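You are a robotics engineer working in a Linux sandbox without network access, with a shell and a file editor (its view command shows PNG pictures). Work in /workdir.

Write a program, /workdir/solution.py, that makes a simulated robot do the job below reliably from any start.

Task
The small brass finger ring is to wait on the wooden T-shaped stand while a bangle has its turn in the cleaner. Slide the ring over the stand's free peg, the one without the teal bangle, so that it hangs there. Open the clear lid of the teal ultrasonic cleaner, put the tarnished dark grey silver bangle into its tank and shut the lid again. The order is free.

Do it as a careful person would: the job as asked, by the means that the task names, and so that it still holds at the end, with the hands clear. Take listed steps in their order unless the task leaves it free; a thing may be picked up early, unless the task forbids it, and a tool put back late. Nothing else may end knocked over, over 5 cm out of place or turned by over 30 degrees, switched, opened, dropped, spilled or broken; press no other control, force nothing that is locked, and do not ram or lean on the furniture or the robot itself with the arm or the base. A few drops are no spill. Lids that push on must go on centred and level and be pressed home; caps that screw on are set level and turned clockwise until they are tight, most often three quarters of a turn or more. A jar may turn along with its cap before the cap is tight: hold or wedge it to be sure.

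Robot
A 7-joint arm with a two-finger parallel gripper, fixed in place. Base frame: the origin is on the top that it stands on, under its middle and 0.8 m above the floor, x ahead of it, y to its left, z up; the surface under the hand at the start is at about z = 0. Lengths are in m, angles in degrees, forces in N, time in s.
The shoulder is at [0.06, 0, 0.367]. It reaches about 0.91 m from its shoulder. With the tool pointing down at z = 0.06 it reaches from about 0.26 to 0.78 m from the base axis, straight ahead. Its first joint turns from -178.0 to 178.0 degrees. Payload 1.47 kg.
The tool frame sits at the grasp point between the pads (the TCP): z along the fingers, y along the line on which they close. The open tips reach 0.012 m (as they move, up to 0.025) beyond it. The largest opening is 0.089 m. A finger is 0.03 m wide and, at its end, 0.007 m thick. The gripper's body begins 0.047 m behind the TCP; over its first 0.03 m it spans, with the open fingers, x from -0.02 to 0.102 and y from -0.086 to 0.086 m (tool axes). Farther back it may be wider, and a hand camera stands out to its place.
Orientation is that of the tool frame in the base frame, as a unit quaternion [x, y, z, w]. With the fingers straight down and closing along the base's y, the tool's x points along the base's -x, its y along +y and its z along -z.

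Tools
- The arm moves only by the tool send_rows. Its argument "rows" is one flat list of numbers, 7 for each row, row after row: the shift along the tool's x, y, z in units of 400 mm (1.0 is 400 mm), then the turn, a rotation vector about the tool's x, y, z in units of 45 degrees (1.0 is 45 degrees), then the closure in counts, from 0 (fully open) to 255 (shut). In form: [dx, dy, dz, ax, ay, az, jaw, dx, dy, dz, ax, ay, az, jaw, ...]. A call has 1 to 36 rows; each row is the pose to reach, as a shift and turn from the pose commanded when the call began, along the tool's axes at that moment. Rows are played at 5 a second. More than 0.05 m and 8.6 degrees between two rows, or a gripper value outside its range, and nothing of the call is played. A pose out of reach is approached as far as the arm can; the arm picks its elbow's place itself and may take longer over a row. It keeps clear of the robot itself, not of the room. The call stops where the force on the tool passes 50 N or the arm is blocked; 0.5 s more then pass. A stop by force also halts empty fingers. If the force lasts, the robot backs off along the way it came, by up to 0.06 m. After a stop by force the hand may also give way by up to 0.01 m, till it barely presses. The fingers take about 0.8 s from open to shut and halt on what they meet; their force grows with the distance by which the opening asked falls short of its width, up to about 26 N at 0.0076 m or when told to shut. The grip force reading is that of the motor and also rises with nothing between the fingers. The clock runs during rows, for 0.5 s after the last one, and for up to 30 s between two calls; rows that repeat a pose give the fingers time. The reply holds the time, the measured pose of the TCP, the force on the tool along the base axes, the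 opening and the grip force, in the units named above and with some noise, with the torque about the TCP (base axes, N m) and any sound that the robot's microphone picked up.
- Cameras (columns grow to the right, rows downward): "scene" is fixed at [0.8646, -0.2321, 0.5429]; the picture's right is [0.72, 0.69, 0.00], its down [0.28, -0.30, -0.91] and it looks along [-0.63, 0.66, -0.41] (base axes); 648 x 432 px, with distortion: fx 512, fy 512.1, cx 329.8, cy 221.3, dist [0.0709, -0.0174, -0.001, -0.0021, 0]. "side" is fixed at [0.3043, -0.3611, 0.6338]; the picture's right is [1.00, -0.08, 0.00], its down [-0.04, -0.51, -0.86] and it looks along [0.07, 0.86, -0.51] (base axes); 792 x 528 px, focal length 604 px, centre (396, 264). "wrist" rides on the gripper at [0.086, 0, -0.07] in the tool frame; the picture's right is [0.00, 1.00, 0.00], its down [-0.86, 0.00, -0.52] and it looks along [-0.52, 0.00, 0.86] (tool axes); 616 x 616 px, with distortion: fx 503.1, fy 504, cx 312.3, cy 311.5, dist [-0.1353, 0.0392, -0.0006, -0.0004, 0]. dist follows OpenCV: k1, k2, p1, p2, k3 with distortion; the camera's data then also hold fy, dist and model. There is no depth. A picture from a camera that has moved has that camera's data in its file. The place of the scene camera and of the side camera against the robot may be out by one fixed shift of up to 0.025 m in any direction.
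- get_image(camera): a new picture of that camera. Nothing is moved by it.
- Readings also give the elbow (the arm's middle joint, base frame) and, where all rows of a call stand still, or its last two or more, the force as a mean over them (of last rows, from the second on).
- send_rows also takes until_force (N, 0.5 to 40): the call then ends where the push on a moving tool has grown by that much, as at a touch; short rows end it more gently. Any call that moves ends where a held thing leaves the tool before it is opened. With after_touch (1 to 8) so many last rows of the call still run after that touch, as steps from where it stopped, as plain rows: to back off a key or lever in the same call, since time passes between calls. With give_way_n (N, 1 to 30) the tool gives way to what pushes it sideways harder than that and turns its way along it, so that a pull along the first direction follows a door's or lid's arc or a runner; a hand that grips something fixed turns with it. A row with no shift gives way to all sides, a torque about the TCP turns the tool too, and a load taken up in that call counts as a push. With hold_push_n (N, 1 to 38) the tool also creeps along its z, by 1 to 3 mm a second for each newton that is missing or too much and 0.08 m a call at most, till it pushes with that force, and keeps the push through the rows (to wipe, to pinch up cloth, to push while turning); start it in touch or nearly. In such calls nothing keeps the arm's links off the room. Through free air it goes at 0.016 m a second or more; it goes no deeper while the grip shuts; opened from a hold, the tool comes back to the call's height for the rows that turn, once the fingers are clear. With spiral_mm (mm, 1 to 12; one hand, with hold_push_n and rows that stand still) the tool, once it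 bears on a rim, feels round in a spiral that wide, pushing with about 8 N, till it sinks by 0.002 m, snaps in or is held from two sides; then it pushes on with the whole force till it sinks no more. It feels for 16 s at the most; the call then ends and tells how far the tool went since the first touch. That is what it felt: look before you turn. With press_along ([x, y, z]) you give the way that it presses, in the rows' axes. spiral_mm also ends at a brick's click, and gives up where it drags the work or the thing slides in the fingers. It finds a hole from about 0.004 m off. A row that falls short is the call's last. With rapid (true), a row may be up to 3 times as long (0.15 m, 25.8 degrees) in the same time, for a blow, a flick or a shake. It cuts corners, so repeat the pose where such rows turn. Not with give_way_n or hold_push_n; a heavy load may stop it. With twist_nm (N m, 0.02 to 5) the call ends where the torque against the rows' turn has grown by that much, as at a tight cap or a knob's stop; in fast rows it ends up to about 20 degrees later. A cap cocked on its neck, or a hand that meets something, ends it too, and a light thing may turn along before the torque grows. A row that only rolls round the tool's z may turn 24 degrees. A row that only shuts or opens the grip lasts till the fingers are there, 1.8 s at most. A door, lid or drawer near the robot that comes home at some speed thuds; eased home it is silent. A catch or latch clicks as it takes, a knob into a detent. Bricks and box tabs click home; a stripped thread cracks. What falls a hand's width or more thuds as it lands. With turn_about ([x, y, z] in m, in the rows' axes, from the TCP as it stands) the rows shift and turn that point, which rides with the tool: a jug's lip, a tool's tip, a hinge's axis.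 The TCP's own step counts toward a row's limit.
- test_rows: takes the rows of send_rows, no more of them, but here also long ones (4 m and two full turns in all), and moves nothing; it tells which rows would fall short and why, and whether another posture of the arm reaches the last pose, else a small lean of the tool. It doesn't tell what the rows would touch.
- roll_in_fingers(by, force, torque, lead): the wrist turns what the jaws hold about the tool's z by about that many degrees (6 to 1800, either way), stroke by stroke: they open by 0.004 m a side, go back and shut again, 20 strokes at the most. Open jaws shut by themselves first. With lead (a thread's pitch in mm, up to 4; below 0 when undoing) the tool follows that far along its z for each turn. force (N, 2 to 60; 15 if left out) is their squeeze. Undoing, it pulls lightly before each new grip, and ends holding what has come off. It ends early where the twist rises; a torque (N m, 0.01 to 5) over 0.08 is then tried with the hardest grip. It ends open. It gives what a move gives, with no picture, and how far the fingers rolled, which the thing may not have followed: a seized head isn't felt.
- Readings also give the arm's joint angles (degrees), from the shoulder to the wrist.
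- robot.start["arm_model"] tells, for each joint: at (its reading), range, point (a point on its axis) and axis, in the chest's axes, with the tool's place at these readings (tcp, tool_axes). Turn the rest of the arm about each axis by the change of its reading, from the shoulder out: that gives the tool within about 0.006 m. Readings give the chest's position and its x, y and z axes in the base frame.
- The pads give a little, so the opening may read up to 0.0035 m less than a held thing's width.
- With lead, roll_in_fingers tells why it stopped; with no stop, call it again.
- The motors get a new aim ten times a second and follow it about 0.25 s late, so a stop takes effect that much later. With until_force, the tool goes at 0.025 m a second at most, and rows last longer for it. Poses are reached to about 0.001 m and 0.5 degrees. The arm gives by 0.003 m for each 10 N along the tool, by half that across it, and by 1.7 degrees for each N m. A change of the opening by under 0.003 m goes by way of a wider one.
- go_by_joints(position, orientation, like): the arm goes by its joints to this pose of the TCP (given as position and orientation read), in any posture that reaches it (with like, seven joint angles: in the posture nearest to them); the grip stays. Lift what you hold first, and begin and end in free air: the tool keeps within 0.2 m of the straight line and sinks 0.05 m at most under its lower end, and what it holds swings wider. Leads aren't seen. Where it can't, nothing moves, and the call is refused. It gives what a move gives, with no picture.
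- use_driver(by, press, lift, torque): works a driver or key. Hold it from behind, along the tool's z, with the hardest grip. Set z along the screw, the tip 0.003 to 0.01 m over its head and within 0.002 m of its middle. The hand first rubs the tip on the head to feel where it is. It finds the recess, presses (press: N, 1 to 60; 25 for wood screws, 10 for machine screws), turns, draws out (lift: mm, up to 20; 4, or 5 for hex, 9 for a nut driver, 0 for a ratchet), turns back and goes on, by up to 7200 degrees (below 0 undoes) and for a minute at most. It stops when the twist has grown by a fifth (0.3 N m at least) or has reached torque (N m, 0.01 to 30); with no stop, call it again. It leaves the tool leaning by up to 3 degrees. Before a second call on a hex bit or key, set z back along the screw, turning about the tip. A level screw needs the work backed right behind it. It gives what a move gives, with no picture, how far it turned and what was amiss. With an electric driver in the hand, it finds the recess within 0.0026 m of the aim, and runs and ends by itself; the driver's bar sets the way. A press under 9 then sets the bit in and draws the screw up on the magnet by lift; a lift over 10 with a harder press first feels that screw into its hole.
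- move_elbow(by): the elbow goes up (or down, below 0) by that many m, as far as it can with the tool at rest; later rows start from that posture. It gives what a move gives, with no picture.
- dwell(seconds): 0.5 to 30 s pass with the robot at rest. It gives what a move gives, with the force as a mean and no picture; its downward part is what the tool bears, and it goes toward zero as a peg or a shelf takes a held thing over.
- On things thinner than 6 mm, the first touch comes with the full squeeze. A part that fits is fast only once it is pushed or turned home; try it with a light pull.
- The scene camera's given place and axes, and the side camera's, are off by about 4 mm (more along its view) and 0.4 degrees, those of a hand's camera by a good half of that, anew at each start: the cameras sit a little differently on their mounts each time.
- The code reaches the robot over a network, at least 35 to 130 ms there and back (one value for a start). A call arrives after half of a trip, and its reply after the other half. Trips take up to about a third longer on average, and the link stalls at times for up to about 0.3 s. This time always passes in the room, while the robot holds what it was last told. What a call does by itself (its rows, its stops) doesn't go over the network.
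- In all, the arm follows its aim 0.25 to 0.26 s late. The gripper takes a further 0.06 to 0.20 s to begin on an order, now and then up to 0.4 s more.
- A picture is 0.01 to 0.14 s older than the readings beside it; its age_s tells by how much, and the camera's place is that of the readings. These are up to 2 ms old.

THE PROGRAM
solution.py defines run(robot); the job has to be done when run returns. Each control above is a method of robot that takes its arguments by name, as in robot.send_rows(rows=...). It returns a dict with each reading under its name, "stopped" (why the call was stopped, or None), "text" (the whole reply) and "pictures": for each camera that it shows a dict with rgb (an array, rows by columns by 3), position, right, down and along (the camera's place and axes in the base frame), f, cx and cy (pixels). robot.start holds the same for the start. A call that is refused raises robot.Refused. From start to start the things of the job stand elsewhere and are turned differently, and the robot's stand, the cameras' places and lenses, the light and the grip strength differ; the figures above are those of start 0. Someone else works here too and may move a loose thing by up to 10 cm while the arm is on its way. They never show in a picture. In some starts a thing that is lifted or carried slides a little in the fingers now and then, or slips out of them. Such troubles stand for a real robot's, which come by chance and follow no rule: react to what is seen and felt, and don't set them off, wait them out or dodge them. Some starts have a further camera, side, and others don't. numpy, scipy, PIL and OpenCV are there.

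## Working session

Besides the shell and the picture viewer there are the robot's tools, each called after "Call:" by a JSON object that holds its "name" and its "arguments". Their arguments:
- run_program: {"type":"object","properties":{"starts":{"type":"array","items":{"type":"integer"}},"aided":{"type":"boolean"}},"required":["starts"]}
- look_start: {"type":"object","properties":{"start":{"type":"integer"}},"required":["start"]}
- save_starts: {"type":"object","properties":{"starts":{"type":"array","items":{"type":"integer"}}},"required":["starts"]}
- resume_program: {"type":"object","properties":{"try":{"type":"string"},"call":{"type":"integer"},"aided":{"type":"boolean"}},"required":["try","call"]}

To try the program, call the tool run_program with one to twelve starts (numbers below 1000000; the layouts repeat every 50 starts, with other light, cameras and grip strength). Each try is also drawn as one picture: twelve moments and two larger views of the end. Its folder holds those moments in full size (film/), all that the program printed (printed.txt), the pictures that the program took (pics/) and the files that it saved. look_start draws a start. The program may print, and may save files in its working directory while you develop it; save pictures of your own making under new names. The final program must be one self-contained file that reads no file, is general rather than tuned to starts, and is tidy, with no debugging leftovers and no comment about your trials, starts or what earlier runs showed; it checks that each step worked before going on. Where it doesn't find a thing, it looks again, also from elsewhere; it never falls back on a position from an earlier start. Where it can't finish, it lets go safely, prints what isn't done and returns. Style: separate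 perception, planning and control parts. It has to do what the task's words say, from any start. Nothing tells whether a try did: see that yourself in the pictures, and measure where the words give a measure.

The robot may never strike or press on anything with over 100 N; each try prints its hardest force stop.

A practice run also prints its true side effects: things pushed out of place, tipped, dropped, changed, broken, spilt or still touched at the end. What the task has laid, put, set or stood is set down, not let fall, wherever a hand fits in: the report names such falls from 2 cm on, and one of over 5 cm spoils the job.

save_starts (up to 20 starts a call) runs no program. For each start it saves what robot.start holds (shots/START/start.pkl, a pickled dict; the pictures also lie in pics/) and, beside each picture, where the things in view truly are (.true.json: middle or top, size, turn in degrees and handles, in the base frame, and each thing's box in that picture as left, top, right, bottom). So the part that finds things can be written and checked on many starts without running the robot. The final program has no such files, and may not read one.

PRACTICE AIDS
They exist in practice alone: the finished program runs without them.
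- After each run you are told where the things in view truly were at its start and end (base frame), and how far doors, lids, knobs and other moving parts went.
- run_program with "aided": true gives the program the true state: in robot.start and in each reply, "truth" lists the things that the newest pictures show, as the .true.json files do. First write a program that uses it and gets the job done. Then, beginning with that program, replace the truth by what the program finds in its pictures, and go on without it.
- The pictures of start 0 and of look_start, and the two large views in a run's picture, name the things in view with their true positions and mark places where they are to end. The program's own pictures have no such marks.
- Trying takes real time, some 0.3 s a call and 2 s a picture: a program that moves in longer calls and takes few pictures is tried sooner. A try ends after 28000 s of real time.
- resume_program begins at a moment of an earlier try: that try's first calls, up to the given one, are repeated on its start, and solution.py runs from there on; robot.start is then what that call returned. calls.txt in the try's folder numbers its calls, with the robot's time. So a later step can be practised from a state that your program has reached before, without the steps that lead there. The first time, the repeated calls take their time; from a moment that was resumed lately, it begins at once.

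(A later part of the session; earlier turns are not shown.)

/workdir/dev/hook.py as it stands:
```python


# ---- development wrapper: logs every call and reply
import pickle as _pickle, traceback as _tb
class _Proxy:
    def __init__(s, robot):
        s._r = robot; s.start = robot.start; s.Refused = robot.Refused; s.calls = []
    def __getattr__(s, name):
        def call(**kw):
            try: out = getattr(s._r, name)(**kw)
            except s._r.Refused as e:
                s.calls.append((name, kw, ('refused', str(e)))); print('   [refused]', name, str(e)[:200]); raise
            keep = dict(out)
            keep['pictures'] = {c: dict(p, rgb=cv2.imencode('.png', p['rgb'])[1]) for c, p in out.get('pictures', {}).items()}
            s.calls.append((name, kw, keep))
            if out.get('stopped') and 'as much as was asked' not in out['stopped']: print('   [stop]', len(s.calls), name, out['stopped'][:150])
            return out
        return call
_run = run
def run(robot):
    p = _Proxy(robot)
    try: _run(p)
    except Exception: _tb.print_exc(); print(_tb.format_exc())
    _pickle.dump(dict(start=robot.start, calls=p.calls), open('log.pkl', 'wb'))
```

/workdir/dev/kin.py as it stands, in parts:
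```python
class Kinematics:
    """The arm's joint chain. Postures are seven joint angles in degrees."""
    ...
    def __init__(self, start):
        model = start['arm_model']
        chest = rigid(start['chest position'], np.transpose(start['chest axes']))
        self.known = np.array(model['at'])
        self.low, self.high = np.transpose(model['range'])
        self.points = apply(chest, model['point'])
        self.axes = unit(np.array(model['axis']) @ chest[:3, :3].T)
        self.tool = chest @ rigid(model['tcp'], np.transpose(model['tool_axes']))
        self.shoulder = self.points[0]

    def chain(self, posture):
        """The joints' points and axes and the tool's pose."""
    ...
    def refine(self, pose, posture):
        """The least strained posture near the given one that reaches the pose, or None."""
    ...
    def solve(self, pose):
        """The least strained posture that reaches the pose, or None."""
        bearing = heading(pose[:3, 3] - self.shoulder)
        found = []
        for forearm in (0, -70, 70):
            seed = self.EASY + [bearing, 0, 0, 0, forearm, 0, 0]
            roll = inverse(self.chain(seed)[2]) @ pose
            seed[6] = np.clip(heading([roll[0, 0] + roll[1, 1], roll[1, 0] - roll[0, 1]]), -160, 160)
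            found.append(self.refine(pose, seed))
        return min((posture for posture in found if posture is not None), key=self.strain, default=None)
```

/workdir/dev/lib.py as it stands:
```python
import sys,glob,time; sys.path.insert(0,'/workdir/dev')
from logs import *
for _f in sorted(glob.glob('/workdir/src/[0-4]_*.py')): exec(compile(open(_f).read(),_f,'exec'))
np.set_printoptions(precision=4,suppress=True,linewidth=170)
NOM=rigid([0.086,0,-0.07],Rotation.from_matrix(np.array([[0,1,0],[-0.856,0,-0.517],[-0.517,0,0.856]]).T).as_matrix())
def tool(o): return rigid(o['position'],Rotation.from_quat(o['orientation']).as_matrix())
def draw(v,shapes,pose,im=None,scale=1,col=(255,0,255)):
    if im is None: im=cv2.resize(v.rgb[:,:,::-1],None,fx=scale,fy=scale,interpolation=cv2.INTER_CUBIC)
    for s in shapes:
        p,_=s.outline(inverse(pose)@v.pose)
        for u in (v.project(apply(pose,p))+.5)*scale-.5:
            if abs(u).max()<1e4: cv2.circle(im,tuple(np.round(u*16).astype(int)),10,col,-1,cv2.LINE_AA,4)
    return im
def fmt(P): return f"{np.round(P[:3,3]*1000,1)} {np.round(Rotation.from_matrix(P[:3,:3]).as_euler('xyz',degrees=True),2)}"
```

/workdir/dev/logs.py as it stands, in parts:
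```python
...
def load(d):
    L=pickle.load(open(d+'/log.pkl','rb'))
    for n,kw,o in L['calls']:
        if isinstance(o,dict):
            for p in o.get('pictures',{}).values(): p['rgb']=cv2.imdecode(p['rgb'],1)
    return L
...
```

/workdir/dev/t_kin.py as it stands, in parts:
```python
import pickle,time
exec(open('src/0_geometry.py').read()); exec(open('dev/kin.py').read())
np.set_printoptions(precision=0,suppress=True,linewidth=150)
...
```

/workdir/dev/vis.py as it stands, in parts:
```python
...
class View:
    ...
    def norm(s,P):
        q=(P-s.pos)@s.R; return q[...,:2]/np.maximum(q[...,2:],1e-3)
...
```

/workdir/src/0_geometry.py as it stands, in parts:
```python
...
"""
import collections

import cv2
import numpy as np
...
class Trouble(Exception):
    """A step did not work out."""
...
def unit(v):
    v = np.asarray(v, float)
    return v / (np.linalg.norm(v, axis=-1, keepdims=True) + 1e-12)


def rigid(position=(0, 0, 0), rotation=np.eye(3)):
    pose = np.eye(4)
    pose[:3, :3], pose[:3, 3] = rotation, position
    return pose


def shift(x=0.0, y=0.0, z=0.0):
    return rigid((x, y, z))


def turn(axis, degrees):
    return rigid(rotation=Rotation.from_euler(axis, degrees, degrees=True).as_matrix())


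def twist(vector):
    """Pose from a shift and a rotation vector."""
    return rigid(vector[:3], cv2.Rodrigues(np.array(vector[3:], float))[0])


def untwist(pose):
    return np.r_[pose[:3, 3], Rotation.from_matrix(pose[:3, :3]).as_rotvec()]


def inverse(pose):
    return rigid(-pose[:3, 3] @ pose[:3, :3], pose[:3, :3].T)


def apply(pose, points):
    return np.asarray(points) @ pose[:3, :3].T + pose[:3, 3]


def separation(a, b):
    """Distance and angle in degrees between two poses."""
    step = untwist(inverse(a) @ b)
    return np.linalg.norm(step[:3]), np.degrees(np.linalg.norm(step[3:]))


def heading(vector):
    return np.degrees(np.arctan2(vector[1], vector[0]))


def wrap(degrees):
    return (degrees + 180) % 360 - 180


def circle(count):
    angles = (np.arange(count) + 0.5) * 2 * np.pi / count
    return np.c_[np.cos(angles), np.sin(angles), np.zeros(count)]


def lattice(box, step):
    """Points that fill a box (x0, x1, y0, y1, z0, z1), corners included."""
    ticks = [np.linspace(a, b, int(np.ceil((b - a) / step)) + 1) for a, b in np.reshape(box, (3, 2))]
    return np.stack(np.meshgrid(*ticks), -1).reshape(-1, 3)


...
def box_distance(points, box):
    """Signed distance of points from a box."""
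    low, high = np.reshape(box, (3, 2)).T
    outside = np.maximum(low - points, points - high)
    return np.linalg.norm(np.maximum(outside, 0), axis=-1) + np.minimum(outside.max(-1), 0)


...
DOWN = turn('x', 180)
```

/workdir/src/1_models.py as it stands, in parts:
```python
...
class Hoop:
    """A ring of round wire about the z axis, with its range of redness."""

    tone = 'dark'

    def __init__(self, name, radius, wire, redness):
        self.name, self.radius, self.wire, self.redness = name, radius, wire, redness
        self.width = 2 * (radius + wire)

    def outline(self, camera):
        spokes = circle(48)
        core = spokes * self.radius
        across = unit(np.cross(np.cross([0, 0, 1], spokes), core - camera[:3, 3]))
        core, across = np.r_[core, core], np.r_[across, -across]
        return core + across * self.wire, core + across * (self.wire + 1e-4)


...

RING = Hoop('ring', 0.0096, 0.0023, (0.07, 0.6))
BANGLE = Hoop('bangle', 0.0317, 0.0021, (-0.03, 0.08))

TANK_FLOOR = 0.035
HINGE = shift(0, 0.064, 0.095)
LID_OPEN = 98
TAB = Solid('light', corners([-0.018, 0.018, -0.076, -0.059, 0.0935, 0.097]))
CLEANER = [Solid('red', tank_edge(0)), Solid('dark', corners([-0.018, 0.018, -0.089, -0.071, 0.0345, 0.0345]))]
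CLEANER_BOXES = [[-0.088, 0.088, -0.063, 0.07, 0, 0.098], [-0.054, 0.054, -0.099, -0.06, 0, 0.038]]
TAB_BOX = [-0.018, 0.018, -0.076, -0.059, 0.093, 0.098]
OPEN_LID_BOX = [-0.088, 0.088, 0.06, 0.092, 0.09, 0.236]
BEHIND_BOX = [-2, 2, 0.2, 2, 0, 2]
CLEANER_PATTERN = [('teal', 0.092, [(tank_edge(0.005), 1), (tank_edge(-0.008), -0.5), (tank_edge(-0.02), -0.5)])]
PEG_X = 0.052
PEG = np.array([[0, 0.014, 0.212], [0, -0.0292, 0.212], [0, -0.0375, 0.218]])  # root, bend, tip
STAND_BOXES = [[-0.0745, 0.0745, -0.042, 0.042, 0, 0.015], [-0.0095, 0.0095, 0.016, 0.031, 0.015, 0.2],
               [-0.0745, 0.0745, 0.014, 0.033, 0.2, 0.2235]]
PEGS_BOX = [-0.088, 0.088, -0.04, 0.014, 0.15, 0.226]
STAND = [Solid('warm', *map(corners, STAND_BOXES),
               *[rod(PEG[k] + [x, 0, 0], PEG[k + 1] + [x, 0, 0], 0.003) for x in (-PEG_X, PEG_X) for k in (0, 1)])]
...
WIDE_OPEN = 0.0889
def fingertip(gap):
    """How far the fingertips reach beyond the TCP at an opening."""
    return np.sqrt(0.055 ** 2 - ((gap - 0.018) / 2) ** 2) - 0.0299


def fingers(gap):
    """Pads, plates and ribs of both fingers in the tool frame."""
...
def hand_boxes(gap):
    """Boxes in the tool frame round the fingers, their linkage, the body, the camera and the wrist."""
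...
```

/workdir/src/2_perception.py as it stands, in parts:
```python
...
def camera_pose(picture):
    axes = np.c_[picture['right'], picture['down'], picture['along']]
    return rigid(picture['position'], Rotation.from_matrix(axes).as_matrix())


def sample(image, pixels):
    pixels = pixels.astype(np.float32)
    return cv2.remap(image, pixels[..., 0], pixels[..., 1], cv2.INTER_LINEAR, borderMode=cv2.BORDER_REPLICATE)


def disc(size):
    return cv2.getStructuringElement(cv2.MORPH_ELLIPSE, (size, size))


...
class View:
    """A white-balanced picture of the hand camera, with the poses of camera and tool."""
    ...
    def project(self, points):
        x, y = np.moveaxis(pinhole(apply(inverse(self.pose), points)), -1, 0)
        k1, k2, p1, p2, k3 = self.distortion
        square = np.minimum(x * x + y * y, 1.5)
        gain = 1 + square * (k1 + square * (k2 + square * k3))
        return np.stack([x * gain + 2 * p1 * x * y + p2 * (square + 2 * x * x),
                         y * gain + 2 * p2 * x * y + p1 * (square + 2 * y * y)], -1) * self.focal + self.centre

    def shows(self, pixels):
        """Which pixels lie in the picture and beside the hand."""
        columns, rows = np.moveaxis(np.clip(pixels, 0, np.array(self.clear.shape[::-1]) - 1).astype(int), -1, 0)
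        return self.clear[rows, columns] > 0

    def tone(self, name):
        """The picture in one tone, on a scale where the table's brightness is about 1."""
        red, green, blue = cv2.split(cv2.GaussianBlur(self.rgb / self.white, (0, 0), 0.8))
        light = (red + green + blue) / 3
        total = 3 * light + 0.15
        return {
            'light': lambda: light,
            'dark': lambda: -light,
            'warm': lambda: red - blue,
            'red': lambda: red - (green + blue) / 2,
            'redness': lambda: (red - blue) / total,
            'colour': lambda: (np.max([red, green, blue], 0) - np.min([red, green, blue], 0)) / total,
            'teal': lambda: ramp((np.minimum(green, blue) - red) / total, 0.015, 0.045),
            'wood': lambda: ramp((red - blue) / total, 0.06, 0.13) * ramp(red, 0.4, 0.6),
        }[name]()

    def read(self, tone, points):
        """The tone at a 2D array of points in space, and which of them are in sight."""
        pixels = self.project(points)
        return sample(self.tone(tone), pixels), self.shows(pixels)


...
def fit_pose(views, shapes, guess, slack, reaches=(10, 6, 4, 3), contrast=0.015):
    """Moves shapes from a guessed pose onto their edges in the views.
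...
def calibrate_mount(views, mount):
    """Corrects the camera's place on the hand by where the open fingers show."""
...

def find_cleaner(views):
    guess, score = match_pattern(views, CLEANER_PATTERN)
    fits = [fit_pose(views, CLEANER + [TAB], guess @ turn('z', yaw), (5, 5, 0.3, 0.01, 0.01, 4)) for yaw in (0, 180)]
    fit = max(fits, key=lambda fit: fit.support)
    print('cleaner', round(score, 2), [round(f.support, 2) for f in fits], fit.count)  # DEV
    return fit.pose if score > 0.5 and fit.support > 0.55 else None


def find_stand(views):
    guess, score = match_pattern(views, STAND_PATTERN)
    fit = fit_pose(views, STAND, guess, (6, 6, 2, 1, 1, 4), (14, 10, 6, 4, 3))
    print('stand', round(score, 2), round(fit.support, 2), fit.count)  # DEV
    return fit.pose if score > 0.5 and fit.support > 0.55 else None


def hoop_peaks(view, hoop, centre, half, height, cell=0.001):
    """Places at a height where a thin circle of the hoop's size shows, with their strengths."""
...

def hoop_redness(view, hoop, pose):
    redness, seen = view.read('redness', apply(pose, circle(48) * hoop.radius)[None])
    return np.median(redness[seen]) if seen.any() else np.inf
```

View /workdir/v/a.jpg

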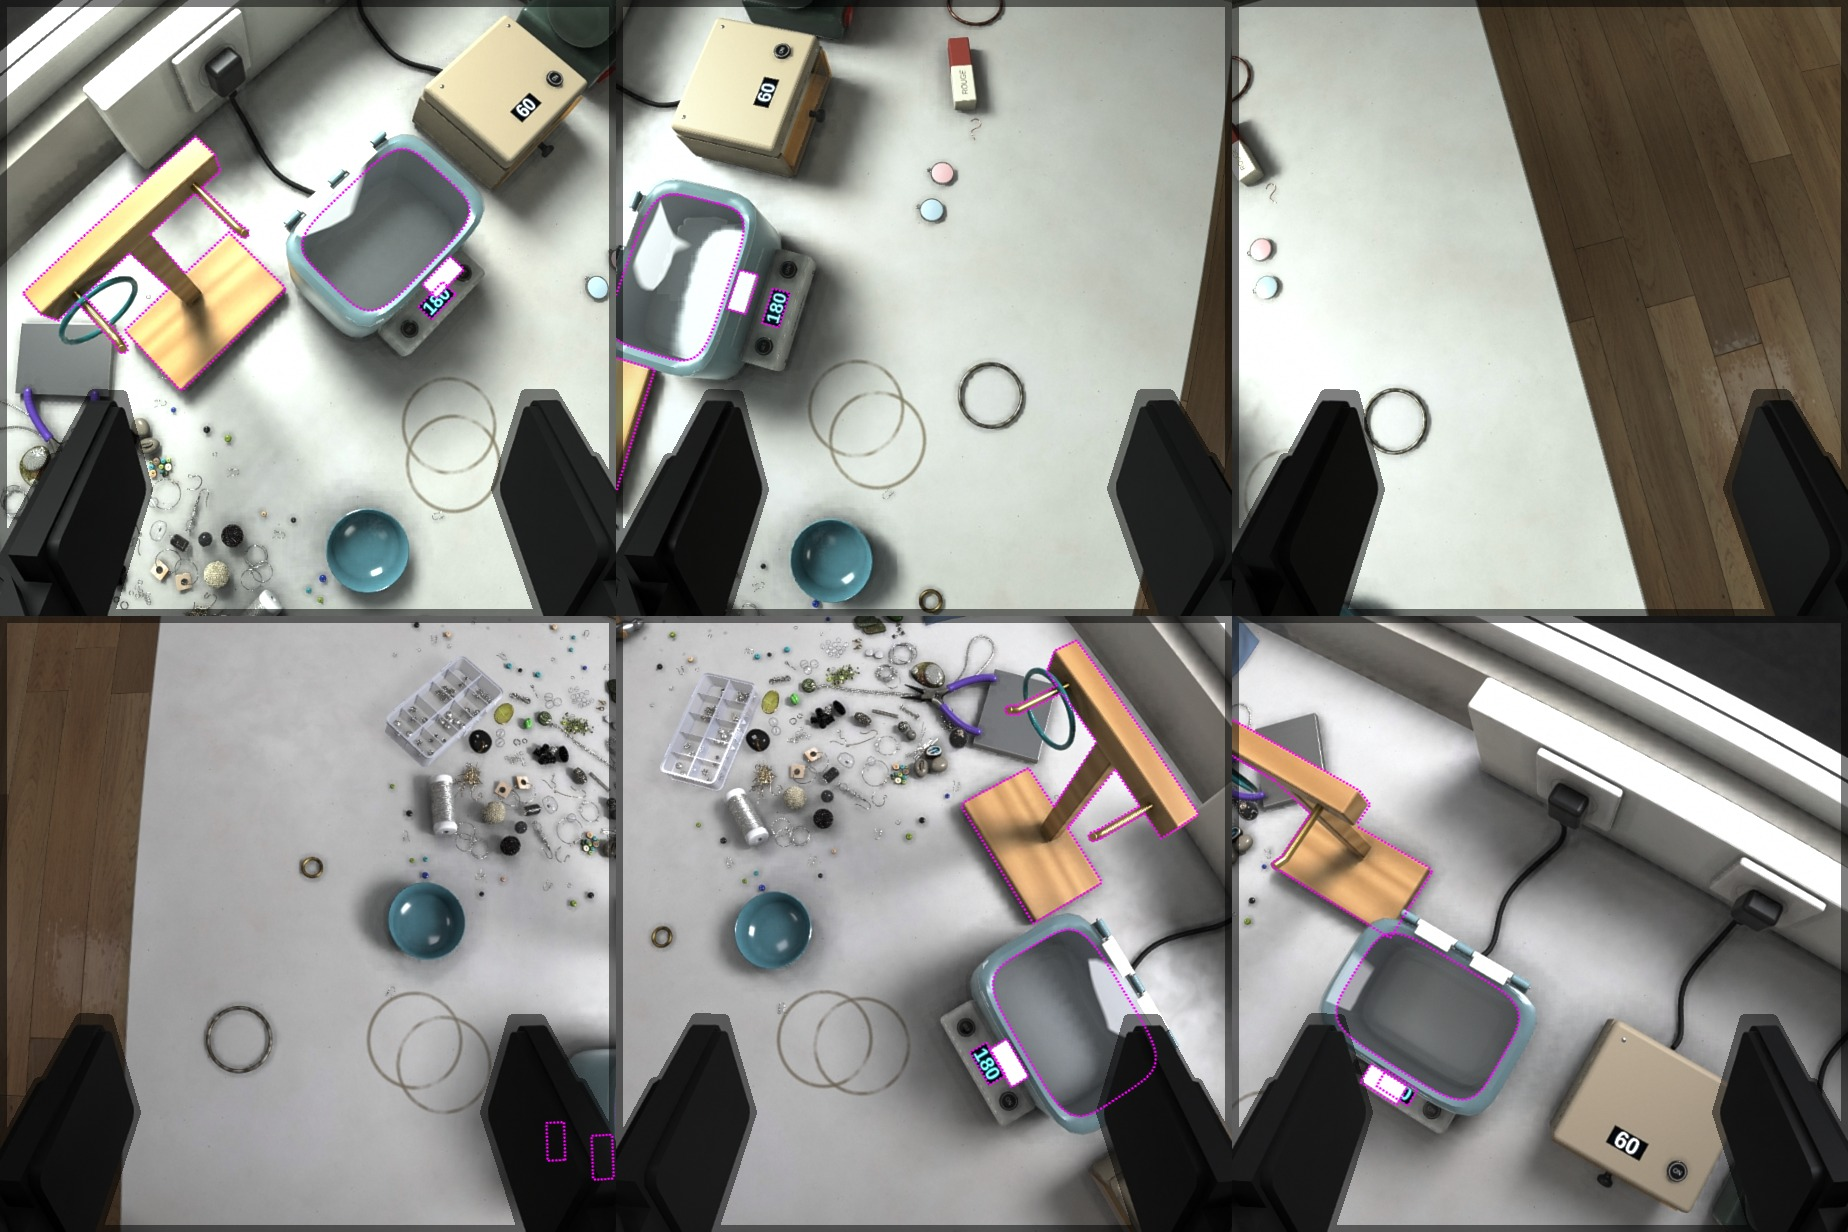

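```bash
cd /workdir; python - <<'E'
s=open('src/2_perception.py').read()
a=s.index("def hoop_redness")
s=s[:a]+'''def hoop_colour(view, hoop, pose):
    """The hoop's mean yellowness and ruddiness."""
    core = apply(pose, circle(96) * hoop.radius)[None]
    (yellow, seen), (ruddy, _) = view.read('yellowness', core), view.read('ruddiness', core)
    return np.array([yellow[seen].mean(), ruddy[seen].mean()]) if seen.any() else np.ones(2)


def find_hoops(view, hoop, centre, half, height=0.0):
    """Poses of what looks like the hoop lying flat at a height, the best colour match first."""
    found = []
    for strength, point in hoop_peaks(view, hoop, centre, half, height + hoop.wire):
        fit = fit_pose([view], [hoop], shift(*point), (3, 3, 0.1, 0.1, 0.1, 0.01), (5, 3))
        colour = hoop_colour(view, hoop, fit.pose)
        mismatch = np.linalg.norm((colour - hoop.colour) / hoop.colour_slack)
        if fit.support > 0.6: print('   ', hoop.name, np.round(fit.pose[:3, 3], 4), 'strength %.2f support %.2f' % (strength, fit.support), fit.count, colour.round(3), 'mismatch %.2f' % mismatch)  # DEV
        if fit.support > 0.6 and mismatch < 1:
            found.append((mismatch, fit.pose))
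    return [pose for _, pose in sorted(found, key=lambda entry: entry[0])]


def held_pose(view, hoop, expected):
    """The pose of a held hoop in the tool frame, or None."""
    fits = [fit_pose([view], [hoop], view.tool @ expected @ shift(x), (4, 0.5, 1.5, 1, 8, 0.01), (12, 6, 4, 3))
            for x in (0, -0.006, 0.006)]
    fit = max(fits, key=lambda fit: fit.support)
    print('    held', hoop.name, fmt(inverse(view.tool) @ fit.pose), 'support %.2f' % fit.support, fit.count, 'gap', view.gap)  # DEV
    return inverse(view.tool) @ fit.pose if fit.support > 0.5 else None


def lid_is_shut(view, cleaner):
    """Whether the lid's white tab shows where it lies when the lid is shut."""
    fit = fit_pose([view], [TAB], cleaner, (1, 1, 1, 0.01, 0.01, 0.1), (5, 3), contrast=0.06)
    print('    tab', fmt(inverse(cleaner) @ fit.pose), 'support %.2f' % fit.support, fit.count)  # DEV
    return fit.support > 0.6 and separation(fit.pose, cleaner)[0] < 0.0025


def free_peg(views, stand):
    """The x, in the stand's frame, of the peg without the teal bangle."""
    def teal_hoop(view, x):
        centres = lattice([x - 0.004, x + 0.004, -0.028, 0.012, 0.183, 0.191], 0.002)[:, None]
        spokes = circle(32)[:, [0, 2, 1]]
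        on, off = [np.multiply(*view.read('teal', apply(stand, centres + spokes * radius))) for radius in (0.032, 0.022)]
        return (on - off).mean(1).max()

    left, right = [max(teal_hoop(view, x) for view in views) for x in (-PEG_X, PEG_X)]
    print('    teal %.2f %.2f' % (left, right))  # DEV
    if abs(left - right) < 0.2:
        raise Trouble('cannot tell which peg is free')
    return -PEG_X if left < right else PEG_X


class FreeSpace:
    """Space is known to be empty where some view shows bare table behind it."""

    def __init__(self, views, hoop, place):
        self.views, self.bare = views, []
        for view in views:
            light = view.tone('light')
            rough = cv2.morphologyEx(np.log(light + 0.1), cv2.MORPH_GRADIENT, disc(5)) > 0.25
            taken = (rough | (view.tone('colour') > 0.045) | (light < 0.2)).astype(np.uint8)
            own = view.project(apply(place, circle(32) * (hoop.width / 2 + 0.004)))
            cv2.fillConvexPoly(taken, own.astype(np.int32), 0)
            self.bare.append(1 - cv2.dilate(taken, disc(9)))

    def doubtful(self, points):
        """Which points are not known to be empty."""
        empty = np.zeros(len(points), bool)
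        for view, bare in zip(self.views, self.bare):
            pixels = view.project(points)
            empty |= view.shows(pixels) & (sample(bare, pixels[None])[0] > 0)
        return ~empty
'''
s=s.replace("            'redness': lambda: (red - blue) / total,\n","            'yellowness': lambda: (green - blue) / total,\n            'ruddiness': lambda: (red - green) / total,\n")
s=s.replace("def find_cleaner(views):",'''def refit_cleaner(views, guess):
    return fit_pose(views, CLEANER + [TAB], guess, (5, 5, 0.3, 0.01, 0.01, 4))


def find_cleaner(views):''').replace("fits = [fit_pose(views, CLEANER + [TAB], guess @ turn('z', yaw), (5, 5, 0.3, 0.01, 0.01, 4)) for yaw in (0, 180)]","fits = [refit_cleaner(views, guess @ turn('z', yaw)) for yaw in (0, 180)]")
s=s.replace("def find_stand(views):",'''def refit_stand(views, guess):
    return fit_pose(views, STAND, guess, (6, 6, 2, 1, 1, 4), (14, 10, 6, 4, 3))


def find_stand(views):''').replace("fit = fit_pose(views, STAND, guess, (6, 6, 2, 1, 1, 4), (14, 10, 6, 4, 3))\n    print","fit = refit_stand(views, guess)\n    print")
s=s.replace("[round(f.support, 2) for f in fits]","[float(round(f.support, 2)) for f in fits]")
open('src/2_perception.py','w').write(s)
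s=open('src/1_models.py').read()
s=s.replace('''with its range of redness."""''','''with its yellowness and ruddiness."""''').replace('''    def __init__(self, name, radius, wire, redness):
        self.name, self.radius, self.wire, self.redness = name, radius, wire, redness
''','''    def __init__(self, name, radius, wire, colour, colour_slack):
        self.name, self.radius, self.wire = name, radius, wire
        self.colour, self.colour_slack = colour, colour_slack
''').replace("(0.07, 0.6))","(0.12, 0.07), (0.085, 0.08))").replace("(-0.03, 0.08))","(0.02, 0.012), (0.04, 0.02))")
s+='''

@functools.lru_cache(maxsize=32)
def hand_points(gap):
    boxes = hand_boxes(gap)
    return np.vstack([lattice(box, 0.005 if box[5] > -0.02 else 0.015) for box in boxes])
'''
open('src/1_models.py','w').write(s)
s=open('src/0_geometry.py').read().replace("import collections\n","import collections\nimport functools\n")
open('src/0_geometry.py','w').write(s)
E
cat > src/3_planning.py <<'E'


# ------------------------------------------------------------------------------ planning

E
cat dev/kin.py >> src/3_planning.py
python - <<'E'
s=open('/workdir/src/3_planning.py').read()
s=s.replace("        self.shoulder = self.points[0]\n","""        self.shoulder, elbow, wrist = self.points[[0, 3, 5]]
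        sideways, self.hand_length = np.split(apply(inverse(self.tool), wrist), [2])
        self.span = sum(map(np.linalg.norm, (elbow - self.shoulder, wrist - elbow, sideways)))
""")
s=s.replace("        bearing = heading(pose[:3, 3] - self.shoulder)\n","""        if np.linalg.norm(pose[:3, 3] + pose[:3, 2] * self.hand_length - self.shoulder) > self.span - 0.006:
            return None
        bearing = heading(pose[:3, 3] - self.shoulder)
""")
s+='''

class World:
    """What is known of the bench."""

    def __init__(self):
        self.cleaner = self.stand = None
        self.lid = 0.0
        self.sightings = {RING: [], BANGLE: []}

    def obstacles(self):
        """Pairs of a frame and boxes in it."""
        known = []
        if self.cleaner is not None:
            known.append((self.cleaner, CLEANER_BOXES + [BEHIND_BOX]))
            known.append((self.cleaner @ lid_turn(self.lid), LID_BOXES))
        if self.stand is not None:
            known.append((self.stand, STAND_BOXES + [PEGS_BOX]))
        return known


# hold: the hoop's pose in the tool frame; square: whether it is held level, across its middle.
Grasp = collections.namedtuple('Grasp', 'hold yaw lean opening width square')


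def tool_at(place, grasp):
    """The tool's pose for a grasp on a hoop that lies at a place."""
    return shift(*place[:3, 3]) @ turn('z', grasp.yaw) @ DOWN @ inverse(grasp.hold)


def grasps_on(hoop):
    """All grasps worth trying: across the hoop or on the bangle's wire, upright or leaning."""
    styles = [(0, hoop.width + (0.0085 if hoop is RING else 0.012), hoop.width)]
    if hoop is BANGLE:
        styles += [(side * hoop.radius, 0.018, 2 * hoop.wire) for side in (-1, 1)]
    for offset, opening, width in styles:
        for lean in (0, 8, -8, 15, -15, 22, -22):
            corner = shift(-0.0127 * np.sign(lean), 0, fingertip(width) - 0.0035)
            hold = corner @ turn('y', -lean) @ shift(0.002 * np.sign(lean), offset, 0.0035 - hoop.wire)
            for yaw in range(0, 360, 15):
                yield Grasp(hold, yaw, lean, opening, width, offset == 0 and lean == 0)


def lid_turn(angle):
    return HINGE @ turn('x', -angle) @ inverse(HINGE)


class LidSwing:
    """Poses in which the fingers cage the lid's tab, in line with the lid."""

    def __init__(self, cleaner, roll, lean):
        self.hinge, self.roll, self.lean = cleaner @ HINGE, roll, lean

    def at(self, angle, back=0.0):
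        """The pose at a lid angle, drawn back from the tab by a distance."""
        lean = np.interp(angle, [20, 90], [0, self.lean])
        radius = np.interp(angle, [8, 24], [0.129, 0.118]) + 0.016 * abs(np.sin(np.radians(lean))) + back
        dip = np.interp(angle, [0, 30], [10, 0])
        return (self.hinge @ turn('x', -angle) @ shift(y=-radius) @ turn('x', -dip) @ turn('z', -lean)
                @ turn('x', -90) @ turn('z', self.roll) @ shift(z=-0.025))

    def arc(self, start, end):
        return [self.at(angle) for angle in np.linspace(start, end, int(abs(end - start) / 2) + 2)]

    def angle_of(self, tool):
        _, y, z = apply(inverse(self.hinge) @ tool, [0, 0, 0.025])
        return heading([-y, z])


def on_peg(stand, peg, y, z):
    """The ring's pose for threading, tipped to suit both the peg's shaft and its raised end."""
    return stand @ shift(peg, y, z) @ turn('x', -110) @ turn('z', -90)


class Planner:
    """Chooses viewpoints, grasps and routes that the arm reaches and that keep clear."""

    CLUTTER_BOX = [-2, 2, -2, 2, -1, 0.1]
    TRAVEL_HEIGHT = 0.14

    def __init__(self, kinematics, world, mount):
        self.kinematics, self.world, self.mount = kinematics, world, mount

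    def room(self, points):
        """The least distance from points to the known obstacles and the arm's own column."""
        column = (shift(*self.kinematics.shoulder[:2]), [[-0.07, 0.07, -0.07, 0.07, 0, 0.43]])
        least = np.inf
        for frame, boxes in self.world.obstacles() + [column]:
            local = apply(inverse(frame), points)
            least = min(least, *[box_distance(local, box).min() for box in boxes])
        return least

    def travel_room(self, posture, gap):
        """The room round hand and forearm, with everything low on the bench counted as taken."""
        joints, _, tool = self.kinematics.chain(posture)
        hand, forearm = apply(tool, hand_points(gap)), np.linspace(joints[3], joints[5], 8)[2:]
        return min(self.room(hand), box_distance(hand, self.CLUTTER_BOX).min(), self.room(forearm) - 0.05)

    def route(self, start, end, gap):
        """The postures to go through, by the joints, from one posture to another."""
        def tucked(posture):
            bearing = heading(self.kinematics.chain(posture)[2][:3, 3] - self.kinematics.shoulder)
            return np.array([bearing, -30, 0, 140, 0, 35, posture[6]])

        def raised(height):
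            middle = (start + end) / 2
            posture = self.kinematics.refine(shift(z=height) @ self.kinematics.chain(middle)[2], middle)
            return [] if posture is None else [posture]

        def room_along(path):
            return min(self.travel_room(posture, gap) for a, b in zip(path, path[1:])
                       for posture in np.linspace(a, b, int(abs(b - a).max() / 5) + 2))

        needed = min(0.025, self.travel_room(start, gap) - 0.003, self.travel_room(end, gap) - 0.003)
        for vias in ([], raised(0.05), raised(0.12), [tucked(start)], [tucked(end)], [tucked(start), tucked(end)]):
            if room_along([start, *vias, end]) >= needed:
                return [*vias, end]
        return None

    def ranked(self, choices, posture, gap):
        """Of (pose, penalty) pairs, the clear and reachable (pose, posture) pairs, best first."""
        rated = []
        for pose, penalty in choices:
            goal = self.kinematics.solve(pose)
            if goal is not None and self.travel_room(goal, gap) > 0.02:
                rated.append((penalty + self.kinematics.strain(goal) + abs(goal - posture).max() / 2000, pose, goal))
        return [entry[1:] for entry in sorted(rated, key=lambda entry: entry[0])]

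    def camera_on(self, target, distance, yaw, pitch):
        """The tool's pose from which the camera sees a target, pitched from straight down towards yaw."""
        camera = shift(*target) @ turn('z', yaw) @ turn('y', -pitch) @ DOWN @ turn('z', 90) @ shift(z=-distance)
        return camera @ inverse(self.mount)

    def survey_poses(self, tool):
        """High views all over the arm's reach, those nearest to the tool first."""
        own = heading(tool[:3, 3] - self.kinematics.shoulder)
        for bearing in sorted(range(-75, 76, 30), key=lambda bearing: abs(bearing - np.clip(own, -30, 30) - 1)):
            target = apply(shift(*self.kinematics.shoulder[:2]) @ turn('z', bearing), [0.5, 0, 0])
            yield self.camera_on(target, 0.53, bearing, 9)

    def viewpoints(self, target, distance, direction):
        """Poses that show a target from about a direction, with penalties for straying from it."""
        bearing = heading(np.subtract(target, self.kinematics.shoulder))
        for yaw in bearing + np.arange(-135, 136, 45):
            for pitch in (-35, -18, 0, 18):
                for extra in (0, 0.08):
                    pose = self.camera_on(target, distance + extra, yaw, pitch)
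                    along = (pose @ self.mount)[:3, 2]
                    stray = np.linalg.norm(along + unit(direction))
                    if stray < 0.6:
                        yield pose, stray + 3 * extra

    def hover(self, pose, gap):
        """The pose raised until the hand is above everything low on the bench."""
        return shift(z=self.TRAVEL_HEIGHT - apply(pose, hand_points(gap))[:, 2].min()) @ pose

    def grasp(self, hoop, place, space, failed):
        """The grasp that is least likely to disturb anything, of those that the arm reaches."""
        rated = []
        for grasp in grasps_on(hoop):
            hand = apply(tool_at(place, grasp), hand_points(grasp.opening))
            cost = space.doubtful(hand[hand[:, 2] < 0.11]).sum() / 40
            cost += 0 if grasp.square else 1.5 + abs(grasp.lean) / 30
            cost += sum(grasp.lean == other.lean and grasp.width == other.width
                        and abs(wrap(2 * (grasp.yaw - other.yaw))) < 50 for other in failed)
            rated.append((cost, grasp, hand))
        best, least = None, np.inf
        for cost, grasp, hand in sorted(rated, key=lambda entry: entry[0]):
            if cost > least:
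                break
            room = self.room(hand)
            postures = [] if room < 0.004 else self.descent(tool_at(place, grasp), grasp.opening)
            if postures:
                cost += max(map(self.kinematics.strain, postures)) + 30 * max(0, 0.02 - room)
                if cost < least:
                    best, least = grasp, cost
        if best is None:
            raise Trouble(f'the {hoop.name} lies where the hand cannot take it')
        print('    grasp', best[1:], 'cost %.2f' % least)  # DEV
        return best

    def descent(self, pose, gap):
        """The postures at the top and bottom of a straight descent to a pose, if there is room."""
        bottom = self.kinematics.solve(pose)
        top = None if bottom is None else self.kinematics.refine(self.hover(pose, gap), bottom)
        return [] if top is None or self.travel_room(top, gap) < 0.012 else [top, bottom]

    def handy_spot(self, hoop, place, grasp, space):
        """A bare place near a given one that the arm reaches with ease, also with a grasp it has."""
        patch = np.vstack([circle(32) * radius for radius in np.arange(0.005, hoop.width / 2 + 0.035, 0.006)])
        rated = []
        for step in lattice([-0.2, 0.2, -0.2, 0.2, 0, 0], 0.02):
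            spot = shift(*(place[:2, 3] + step[:2]), hoop.wire)
            radius = np.linalg.norm(spot[:2, 3] - self.kinematics.shoulder[:2])
            cost = 20 * space.doubtful(apply(spot, patch)).mean() + np.linalg.norm(step) + 10 * max(0, abs(radius - 0.48) - 0.15)
            rated.append((cost + 30 * max(0, 0.08 - self.room(spot[None, :3, 3])), spot))
        for _, spot in sorted(rated, key=lambda entry: entry[0])[:30]:
            if self.descent(tool_at(spot, grasp), grasp.opening):
                return spot
        return place

    def lid_swing(self):
        """The way of holding the tab that is easiest on the arm over the lid's whole travel."""
        rated = []
        for roll in (0, 180):
            for lean in (0, 15, -15, 25, -25):
                swing = LidSwing(self.world.cleaner, roll, lean)
                poses = [swing.at(angle) for angle in np.linspace(0, LID_OPEN, 8)] + [swing.at(LID_OPEN, 0.06)]
                postures = [self.kinematics.solve(poses[0])]
                while postures[-1] is not None and len(postures) < len(poses):
                    postures.append(self.kinematics.refine(poses[len(postures)], postures[-1]))
                if postures[-1] is not None and self.kinematics.solve(poses[-1]) is not None:
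                    hand = np.vstack([apply(inverse(self.world.stand) @ pose, hand_points(0.025)) for pose in poses])
                    room = min(box_distance(hand, box).min() for box in STAND_BOXES + [PEGS_BOX])
                    strain = np.mean([self.kinematics.strain(posture) for posture in postures])
                    if room > 0.01:
                        rated.append((strain + abs(lean) / 1000 + 10 * max(0, 0.04 - room), swing))
        if not rated:
            raise Trouble('the arm cannot follow the lid')
        print('    swings', [(s.roll, s.lean, float(round(c, 3))) for c, s in rated])  # DEV
        return min(rated, key=lambda entry: entry[0])[1]
'''
open('/workdir/src/3_planning.py','w').write(s)
s=open('/workdir/src/1_models.py').read()
s=s.replace("""TAB_BOX = [-0.018, 0.018, -0.076, -0.059, 0.093, 0.098]
OPEN_LID_BOX = [-0.088, 0.088, 0.06, 0.092, 0.09, 0.236]
""","""LID_BOXES = [[-0.088, 0.088, -0.062, 0.064, 0.092, 0.098], [-0.018, 0.018, -0.076, -0.059, 0.093, 0.098]]
""")
open('/workdir/src/1_models.py','w').write(s)
E
cat > src/4_control.py <<'E'


# ------------------------------------------------------------------------------- control

class Arm:
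    """Moves the tool and the fingers and keeps the latest readings."""

    ROW_UNITS = np.r_[[0.4] * 3, [np.radians(45)] * 3]

    def __init__(self, robot):
        self.robot = robot
        self.opening = WIDE_OPEN
        self._read(robot.start)
        self.aim = self.pose

    def _read(self, reply):
        self.pose = rigid(reply['position'], Rotation.from_quat(reply['orientation']).as_matrix())
        self.posture = np.array(reply['joint angles'])
        self.gap = reply['finger_gap']
        return reply['stopped']

    def _path(self, poses, step):
        path = [self.aim]
        for pose in poses:
            last = path[-1]
            distance, angle = separation(last, pose)
            count = int(max(distance / step, angle / 6)) + 1
            path += [last @ twist(untwist(inverse(last) @ pose) * k / count) for k in range(1, count + 1)]
        return path[1:]

    def _play(self, path, **options):
        closure = 255 * (1 - self.opening / WIDE_OPEN)
        for first in range(0, len(path), 36):
            part = path[first:first + 36]
            rows = [np.r_[untwist(inverse(self.aim) @ pose) / self.ROW_UNITS, closure] for pose in part]
            stopped = self._read(self.robot.send_rows(rows=np.ravel(rows).tolist(), **options))
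            self.aim = self.pose if stopped else part[-1]
            if stopped:
                return stopped
        return None

    def move(self, *poses, step=0.02, **options):
        """Goes through poses in straight lines, by a step in each row."""
        path = self._path(poses, step)
        stopped = self._play(path + path[-1:] * 2, **options)
        distance, angle = separation(self.pose, poses[-1])
        if stopped or distance > 0.01 or angle > 4:
            raise Trouble(stopped or 'the arm fell short of its aim')

    def trim(self, pose, tolerance=0.0007):
        """Corrects for the arm's sag until the tool stands at a pose."""
        for _ in range(4):
            print('      trim', (1000 * (self.pose - pose)[:3, 3]).round(1), round(separation(self.pose, pose)[1], 2))  # DEV
            if separation(self.pose, pose)[0] < tolerance:
                break
            self.aim = self.pose
            self.move(pose, step=0.002)

    def feel(self, pose, force, step=0.004):
        """Goes towards a pose until the tool touches something; tells whether it did."""
        return bool(self._play(self._path([pose], step), until_force=force))

    def grip(self, opening):
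        self.opening = opening
        self._play([self.aim] * 3)

    def swing(self, pose, posture):
        """Goes to a pose by the joints."""
        stopped = self._read(self.robot.go_by_joints(
            position=pose[:3, 3].tolist(), orientation=Rotation.from_matrix(pose[:3, :3]).as_quat().tolist(),
            like=posture.tolist()))
        self.aim = self.pose if stopped else pose
        if stopped:
            raise Trouble(stopped)

    def picture(self):
        self._read(self.robot.dwell(seconds=0.5))
        return self.robot.get_image(camera='wrist')['pictures']['wrist']
E
cat > src/5_task.py <<'E'


# ---------------------------------------------------------------------------------- task

class Job:
    """The steps of the job. Each one checks its result and raises Trouble if it is wrong."""

    def __init__(self, robot):
        self.robot, self.arm, self.world = robot, Arm(robot), World()
        self.kinematics = Kinematics(robot.start)
        self.mount = inverse(self.arm.pose) @ camera_pose(robot.start['pictures']['wrist'])
        self.planner = Planner(self.kinematics, self.world, self.mount)
        self.held = None

    # Getting about and looking

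    def look(self):
        picture = self.arm.picture()
        return View(picture, self.arm.pose, self.mount, self.arm.gap)

    def travel(self, options):
        """Goes to the first of the (pose, posture) options that has a clear route."""
        for pose, posture in options:
            route = self.planner.route(self.arm.posture, posture, round(self.arm.gap, 3))
            if route is None:
                continue
            print('    travel', fmt(pose), posture.round(), 'vias', len(route) - 1)  # DEV
            try:
                for via in route[:-1]:
                    self.arm.swing(self.kinematics.chain(via)[2], via)
                return self.arm.swing(pose, posture)
            except self.robot.Refused:
                continue
        raise Trouble('there is no clear way to where the hand has to go')

    def go_to(self, *choices):
        self.travel(self.planner.ranked(choices, self.arm.posture, round(self.arm.gap, 3)))

    def look_at(self, target, distance, direction=(0, 0, 1)):
        self.go_to(*self.planner.viewpoints(target, distance, direction))
        return self.look()

    def survey(self):
        """Yields one high view of the bench after another."""
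        for pose in self.planner.survey_poses(self.arm.pose):
            self.go_to((pose, 0))
            yield self.look()

    def calibrate(self):
        self.arm.grip(WIDE_OPEN)
        for view in self.survey():
            mount, support = calibrate_mount([view], self.mount)
            print('mount', fmt(inverse(self.mount) @ mount), support)  # DEV
            if support > 0.55:
                self.mount = self.planner.mount = mount
                return
        raise Trouble('the fingers do not show in the hand camera')

    def find_fixtures(self):
        """Looks over the bench until cleaner and stand are found, noting hoops on the way."""
        views = []
        for view in self.survey():
            views.append(view)
            for hoop, sightings in self.world.sightings.items():
                sightings += find_hoops(view, hoop, view.pose[:2, 3], 0.45)
            if len(views) > 1:
                cleaner, stand = find_cleaner(views), find_stand(views)
                if cleaner is not None and stand is not None:
                    self.world.cleaner, self.world.stand = cleaner, stand
                    return
        raise Trouble('the cleaner or the stand is not in sight')

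    def look_at_cleaner(self):
        """A near view of the cleaner, by which its pose is brought up to date."""
        for _ in range(2):
            cleaner = self.world.cleaner
            view = self.look_at(apply(cleaner, [0, -0.03, 0.08]), 0.26, cleaner[:3, :3] @ [0, -0.3, 1])
            fit = refit_cleaner([view], cleaner)
            print('  cleaner', fmt(fit.pose), fit.support, fit.count)  # DEV
            if fit.support > 0.55:
                self.world.cleaner = fit.pose
                return view
            self.find_fixtures()
        raise Trouble('the cleaner does not show clearly')

    # Taking and setting down

    def locate(self, hoop):
        """The hoop's place, confirmed from close by, and the free space round it."""
        def leads():
            yield from self.world.sightings[hoop][:3]
            for view in self.survey():
                yield from find_hoops(view, hoop, view.pose[:2, 3], 0.45)

        for lead in leads():
            above = self.look_at(lead[:3, 3], 0.3)
            for place in find_hoops(above, hoop, lead[:2, 3], 0.2)[:1]:
                aside = self.look_at(place[:3, 3], 0.3, self.world.cleaner[:3, :3] @ [0, -0.5, 1])
                self.world.sightings[hoop] = [place]
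                return place, FreeSpace([above, aside], hoop, place)
        raise Trouble(f'the {hoop.name} is not in sight')

    def grasp(self, hoop, place, grasp):
        """Comes down on the hoop, looking again on the way, closes on it and lifts it."""
        arm = self.arm
        arm.grip(grasp.opening)
        hover = self.planner.hover(tool_at(place, grasp), grasp.opening)
        self.travel([(hover, posture) for posture in self.planner.descent(tool_at(place, grasp), grasp.opening)[:1]])
        try:
            for height in (0.05, 0.01):
                pose = shift(z=height) @ tool_at(place, grasp)
                if arm.feel(pose, 5):
                    raise Trouble(f'the hand met something above the {hoop.name}')
                seen = find_hoops(self.look(), hoop, place[:2, 3], 0.07)
                if not seen or separation(seen[0], place)[0] > 0.01:
                    raise Trouble(f'the {hoop.name} has been moved')
                place = seen[0]
            pose = tool_at(place, grasp)
            arm.trim(shift(z=0.01) @ pose)
            arm.feel(shift(z=-0.008) @ pose, 3, step=0.002)
            growth = fingertip(grasp.width) - fingertip(grasp.opening)
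            print('    touch', (1000 * (arm.pose - pose)[:3, 3]).round(1), 'growth', growth)  # DEV
            if abs(arm.pose[2, 3] + growth - pose[2, 3]) > 0.003:
                raise Trouble(f'the fingertips did not land on the table beside the {hoop.name}')
            if growth > 0.0015:
                arm.move(shift(z=growth - 0.0012) @ arm.pose)
            arm.grip(max(grasp.width - 0.0095, 0))
            print('    gripped', arm.gap, (1000 * (arm.pose - pose)[:3, 3]).round(1))  # DEV
            if not self.holds(grasp):
                arm.grip(grasp.opening)
                raise Trouble(f'the fingers missed the {hoop.name}')
            self.held = hoop, grasp
            arm.move(shift(z=0.01) @ pose, step=0.004)
        finally:
            arm.move(hover)
        self.check_hold()

    def holds(self, grasp):
        return abs(self.arm.gap - grasp.width) < 0.0025

    def check_hold(self):
        hoop, grasp = self.held
        if not self.holds(grasp):
            self.held = None
            raise Trouble(f'the {hoop.name} slipped out of the fingers')

    def set_down(self, place):
        hoop, grasp = self.held
        pose = tool_at(place, grasp)
        hover = self.planner.hover(pose, grasp.opening)
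        self.travel([(hover, posture) for posture in self.planner.descent(pose, grasp.opening)[:1]])
        self.arm.feel(shift(z=-0.008) @ pose, 3)
        self.arm.grip(grasp.opening)
        self.held = None
        self.world.sightings[hoop] = [place]
        self.arm.move(hover)

    def pick(self, hoop):
        """Ends with the hoop held level across its middle; an awkward one is first moved nearer."""
        while self.held is None:
            place, space = self.locate(hoop)
            grasp = self.planner.grasp(hoop, place, space, [])
            self.grasp(hoop, place, grasp)
            if not grasp.square:
                self.set_down(self.planner.handy_spot(hoop, place, grasp, space))

    def measure_hold(self, view):
        self.check_hold()
        hoop, grasp = self.held
        hold = held_pose(view, hoop, grasp.hold)
        if hold is None:
            raise Trouble(f'the {hoop.name} does not show between the fingers')
        return hold

    # The lid

    def swing_lid(self, end):
        arm, world = self.arm, self.world
        swing, start = self.planner.lid_swing(), world.lid
        arm.grip(0.024)
        self.go_to((self.planner_hover_lid(swing, start), 0))
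        arm.move(swing.at(start, 0.04))
        arm.trim(swing.at(start, 0.04), 0.001)
        try:
            if arm.feel(swing.at(start), 6):
                raise Trouble('the fingers met something beside the tab')
            arm.trim(swing.at(start), 0.001)
            arm.grip(0.012)
            self.look()  # DEV
            try:
                arm.move(*swing.arc(start, end))
            finally:
                world.lid = swing.angle_of(arm.pose)
            print('    lid at', world.lid, arm.posture, (1000 * (arm.pose - arm.aim)[:3, 3]).round(1))  # DEV
            self.look()  # DEV
        finally:
            arm.grip(0.024)
            angle = swing.angle_of(arm.pose)
            arm.move(swing.at(angle, 0.04), self.planner_hover_lid(swing, angle), step=0.01)
        arm.grip(WIDE_OPEN)

    def planner_hover_lid(self, swing, angle):
        pose = swing.at(angle, 0.06)
        return shift(z=max(0, 0.14 - apply(pose, hand_points(0.024))[:, 2].min())) @ pose

    def open_lid(self):
        self.look_at_cleaner()
        self.swing_lid(LID_OPEN)
        if lid_is_shut(self.look_at_cleaner(), self.world.cleaner):
            self.world.lid = 0.0
            raise Trouble('the lid is still shut')

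    def shut_lid(self):
        self.swing_lid(0)
        if not lid_is_shut(self.look_at_cleaner(), self.world.cleaner):
            raise Trouble('the lid is not shut')

    # The bangle

    def load_bangle(self):
        arm = self.arm
        self.pick(BANGLE)
        hold = self.measure_hold(self.look())
        floor = self.world.cleaner @ shift(z=TANK_FLOOR + BANGLE.wire) @ turn('z', -90) @ DOWN
        pose = floor @ shift(*-hold[:3, 3])
        above = shift(z=0.1) @ pose
        outside = above @ shift(0.08)
        self.go_to((outside, 0))
        try:
            arm.move(above)
            self.measure_hold(self.look())
            arm.trim(above, 0.001)
            arm.feel(shift(z=-0.008) @ pose, 4)
            print('    tank touch', (1000 * (arm.pose - pose)[:3, 3]).round(1))  # DEV
            self.check_hold()
            if arm.pose[2, 3] - pose[2, 3] > 0.012:
                raise Trouble('the bangle did not reach the floor of the tank')
            arm.grip(0.076)
            self.held = None
        finally:
            arm.move(above, outside, step=0.015)
        arm.grip(WIDE_OPEN)
        view = self.look_at_cleaner()
        print(hoop_peaks(view, BANGLE, floor[:2, 3], 0.08, floor[2, 3]))

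    # The ring

    def hang_ring(self):
        arm, world = self.arm, self.world
        self.pick(RING)
        hold = self.held[1].hold
        self.go_to((on_peg(world.stand, 0, -0.16, 0.27) @ inverse(hold), 0))
        views = [self.look()]
        world.stand = refit_stand(views, world.stand).pose
        print('  stand', fmt(world.stand))
        peg = free_peg(views, world.stand)
        away = on_peg(world.stand, peg, -0.12, 0.25) @ inverse(hold)
        for x, y, z in ((0.03, -0.09, 0.23), (-0.02, -0.075, 0.245), (0, -0.055, 0.224)):
            arm.move(on_peg(world.stand, peg + x, y, z) @ inverse(hold), step=0.01)
            views.append(self.look())
            self.measure_hold(views[-1])
            for vs in (views[-1:], views[1:]):
                fit = refit_stand(vs, world.stand)
                print('  stand', fmt(fit.pose), 'peg tip', (apply(fit.pose, PEG[2] + [peg, 0, 0]) * 1000).round(1), fit.support, fit.count)
        world.stand = fit.pose
        hold = shift(*self.measure_hold(views[-1])[:3, 3])
        path = [on_peg(world.stand, peg, y, z) @ inverse(hold) for y, z in
                ((-0.046, 0.2215), (-0.0375, 0.218), (-0.0292, 0.213), (-0.01, 0.212), (-0.01, 0.2095))]
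        arm.move(path[0], step=0.003)
        arm.trim(path[0])
        self.look()
        arm.move(*path[1:3], step=0.002)
        arm.trim(path[2], 0.0012)
        self.look()
        arm.move(*path[3:], step=0.002)
        arm.trim(path[4], 0.002)
        view = self.look()
        self.measure_hold(view)
        fit = refit_stand([view], world.stand)
        print('  stand', fmt(fit.pose), 'peg tip', (apply(fit.pose, PEG[2] + [peg, 0, 0]) * 1000).round(1), fit.support, fit.count)
        arm.grip(0.04)
        self.held = None
        self.look()
        arm.move(on_peg(world.stand, peg, -0.055, 0.2095) @ inverse(hold), step=0.005)
        self.look()
        arm.move(away)
        self.look()


def run(robot):
    job = Job(robot)
    for step in (job.calibrate, job.find_fixtures, job.open_lid, job.load_bangle, job.shut_lid, job.hang_ring):
        print('==', step.__name__)
        step()
E
cat > dev/build.sh <<'E'
#!/bin/bash
# dev build: sources + logging wrapper
cd /workdir
cat src/[0-5]_*.py > solution.py
cat >> solution.py <<'P'


def fmt(P): return f"{np.round(P[:3,3]*1000,1)} {np.round(Rotation.from_matrix(P[:3,:3]).as_euler('xyz',degrees=True),1)}"
np.set_printoptions(suppress=True, linewidth=200)
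P
[ -n "$1" ] && cat "$1" >> solution.py
cat dev/hook.py >> solution.py
python -m py_compile solution.py
E
chmod +x dev/build.sh; dev/build.sh
python - <<'E'
import sys; sys.path.insert(0,'/workdir/dev')
from lib import *
K=Kinematics(pickle.load(open('/workdir/shots/0/start.pkl','rb'))); print(K.span,K.hand_length)
W=World(); P=Planner(K,W,NOM)
print(P.camera_on([0.5,0,0],0.3,0,-31.1).round(3))
print(on_peg(np.eye(4),0.05,0,0.2).round(3))
for g in grasps_on(RING):
    if g.yaw==0 and g.lean in (0,22): T=tool_at(shift(0.5,0,0.0023),g); print(T.round(4), apply(T,np.vstack(fingers(g.width).parts))[:,2].min())
E
```

```text
0.7248853408776716 [-0.2468]
[[ 1.     0.     0.001  0.569]
 [ 0.    -1.     0.     0.   ]
 [ 0.001 -0.    -1.     0.187]
 [ 0.     0.     0.     1.   ]]
[[ 0.     1.     0.     0.05 ]
 [ 0.342 -0.     0.94   0.   ]
 [ 0.94  -0.    -0.342  0.2  ]
 [ 0.     0.     0.     1.   ]]
[[ 1.     0.     0.     0.5  ]
 [ 0.    -1.    -0.     0.   ]
 [ 0.     0.    -1.     0.025]
 [ 0.     0.     0.     1.   ]] 0.0003172515185886904
[[ 0.9272  0.      0.3746  0.5017]
 [ 0.     -1.     -0.      0.    ]
 [ 0.3746  0.     -0.9272  0.0282]
 [ 0.      0.      0.      1.    ]] 0.00031194990127320424
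```

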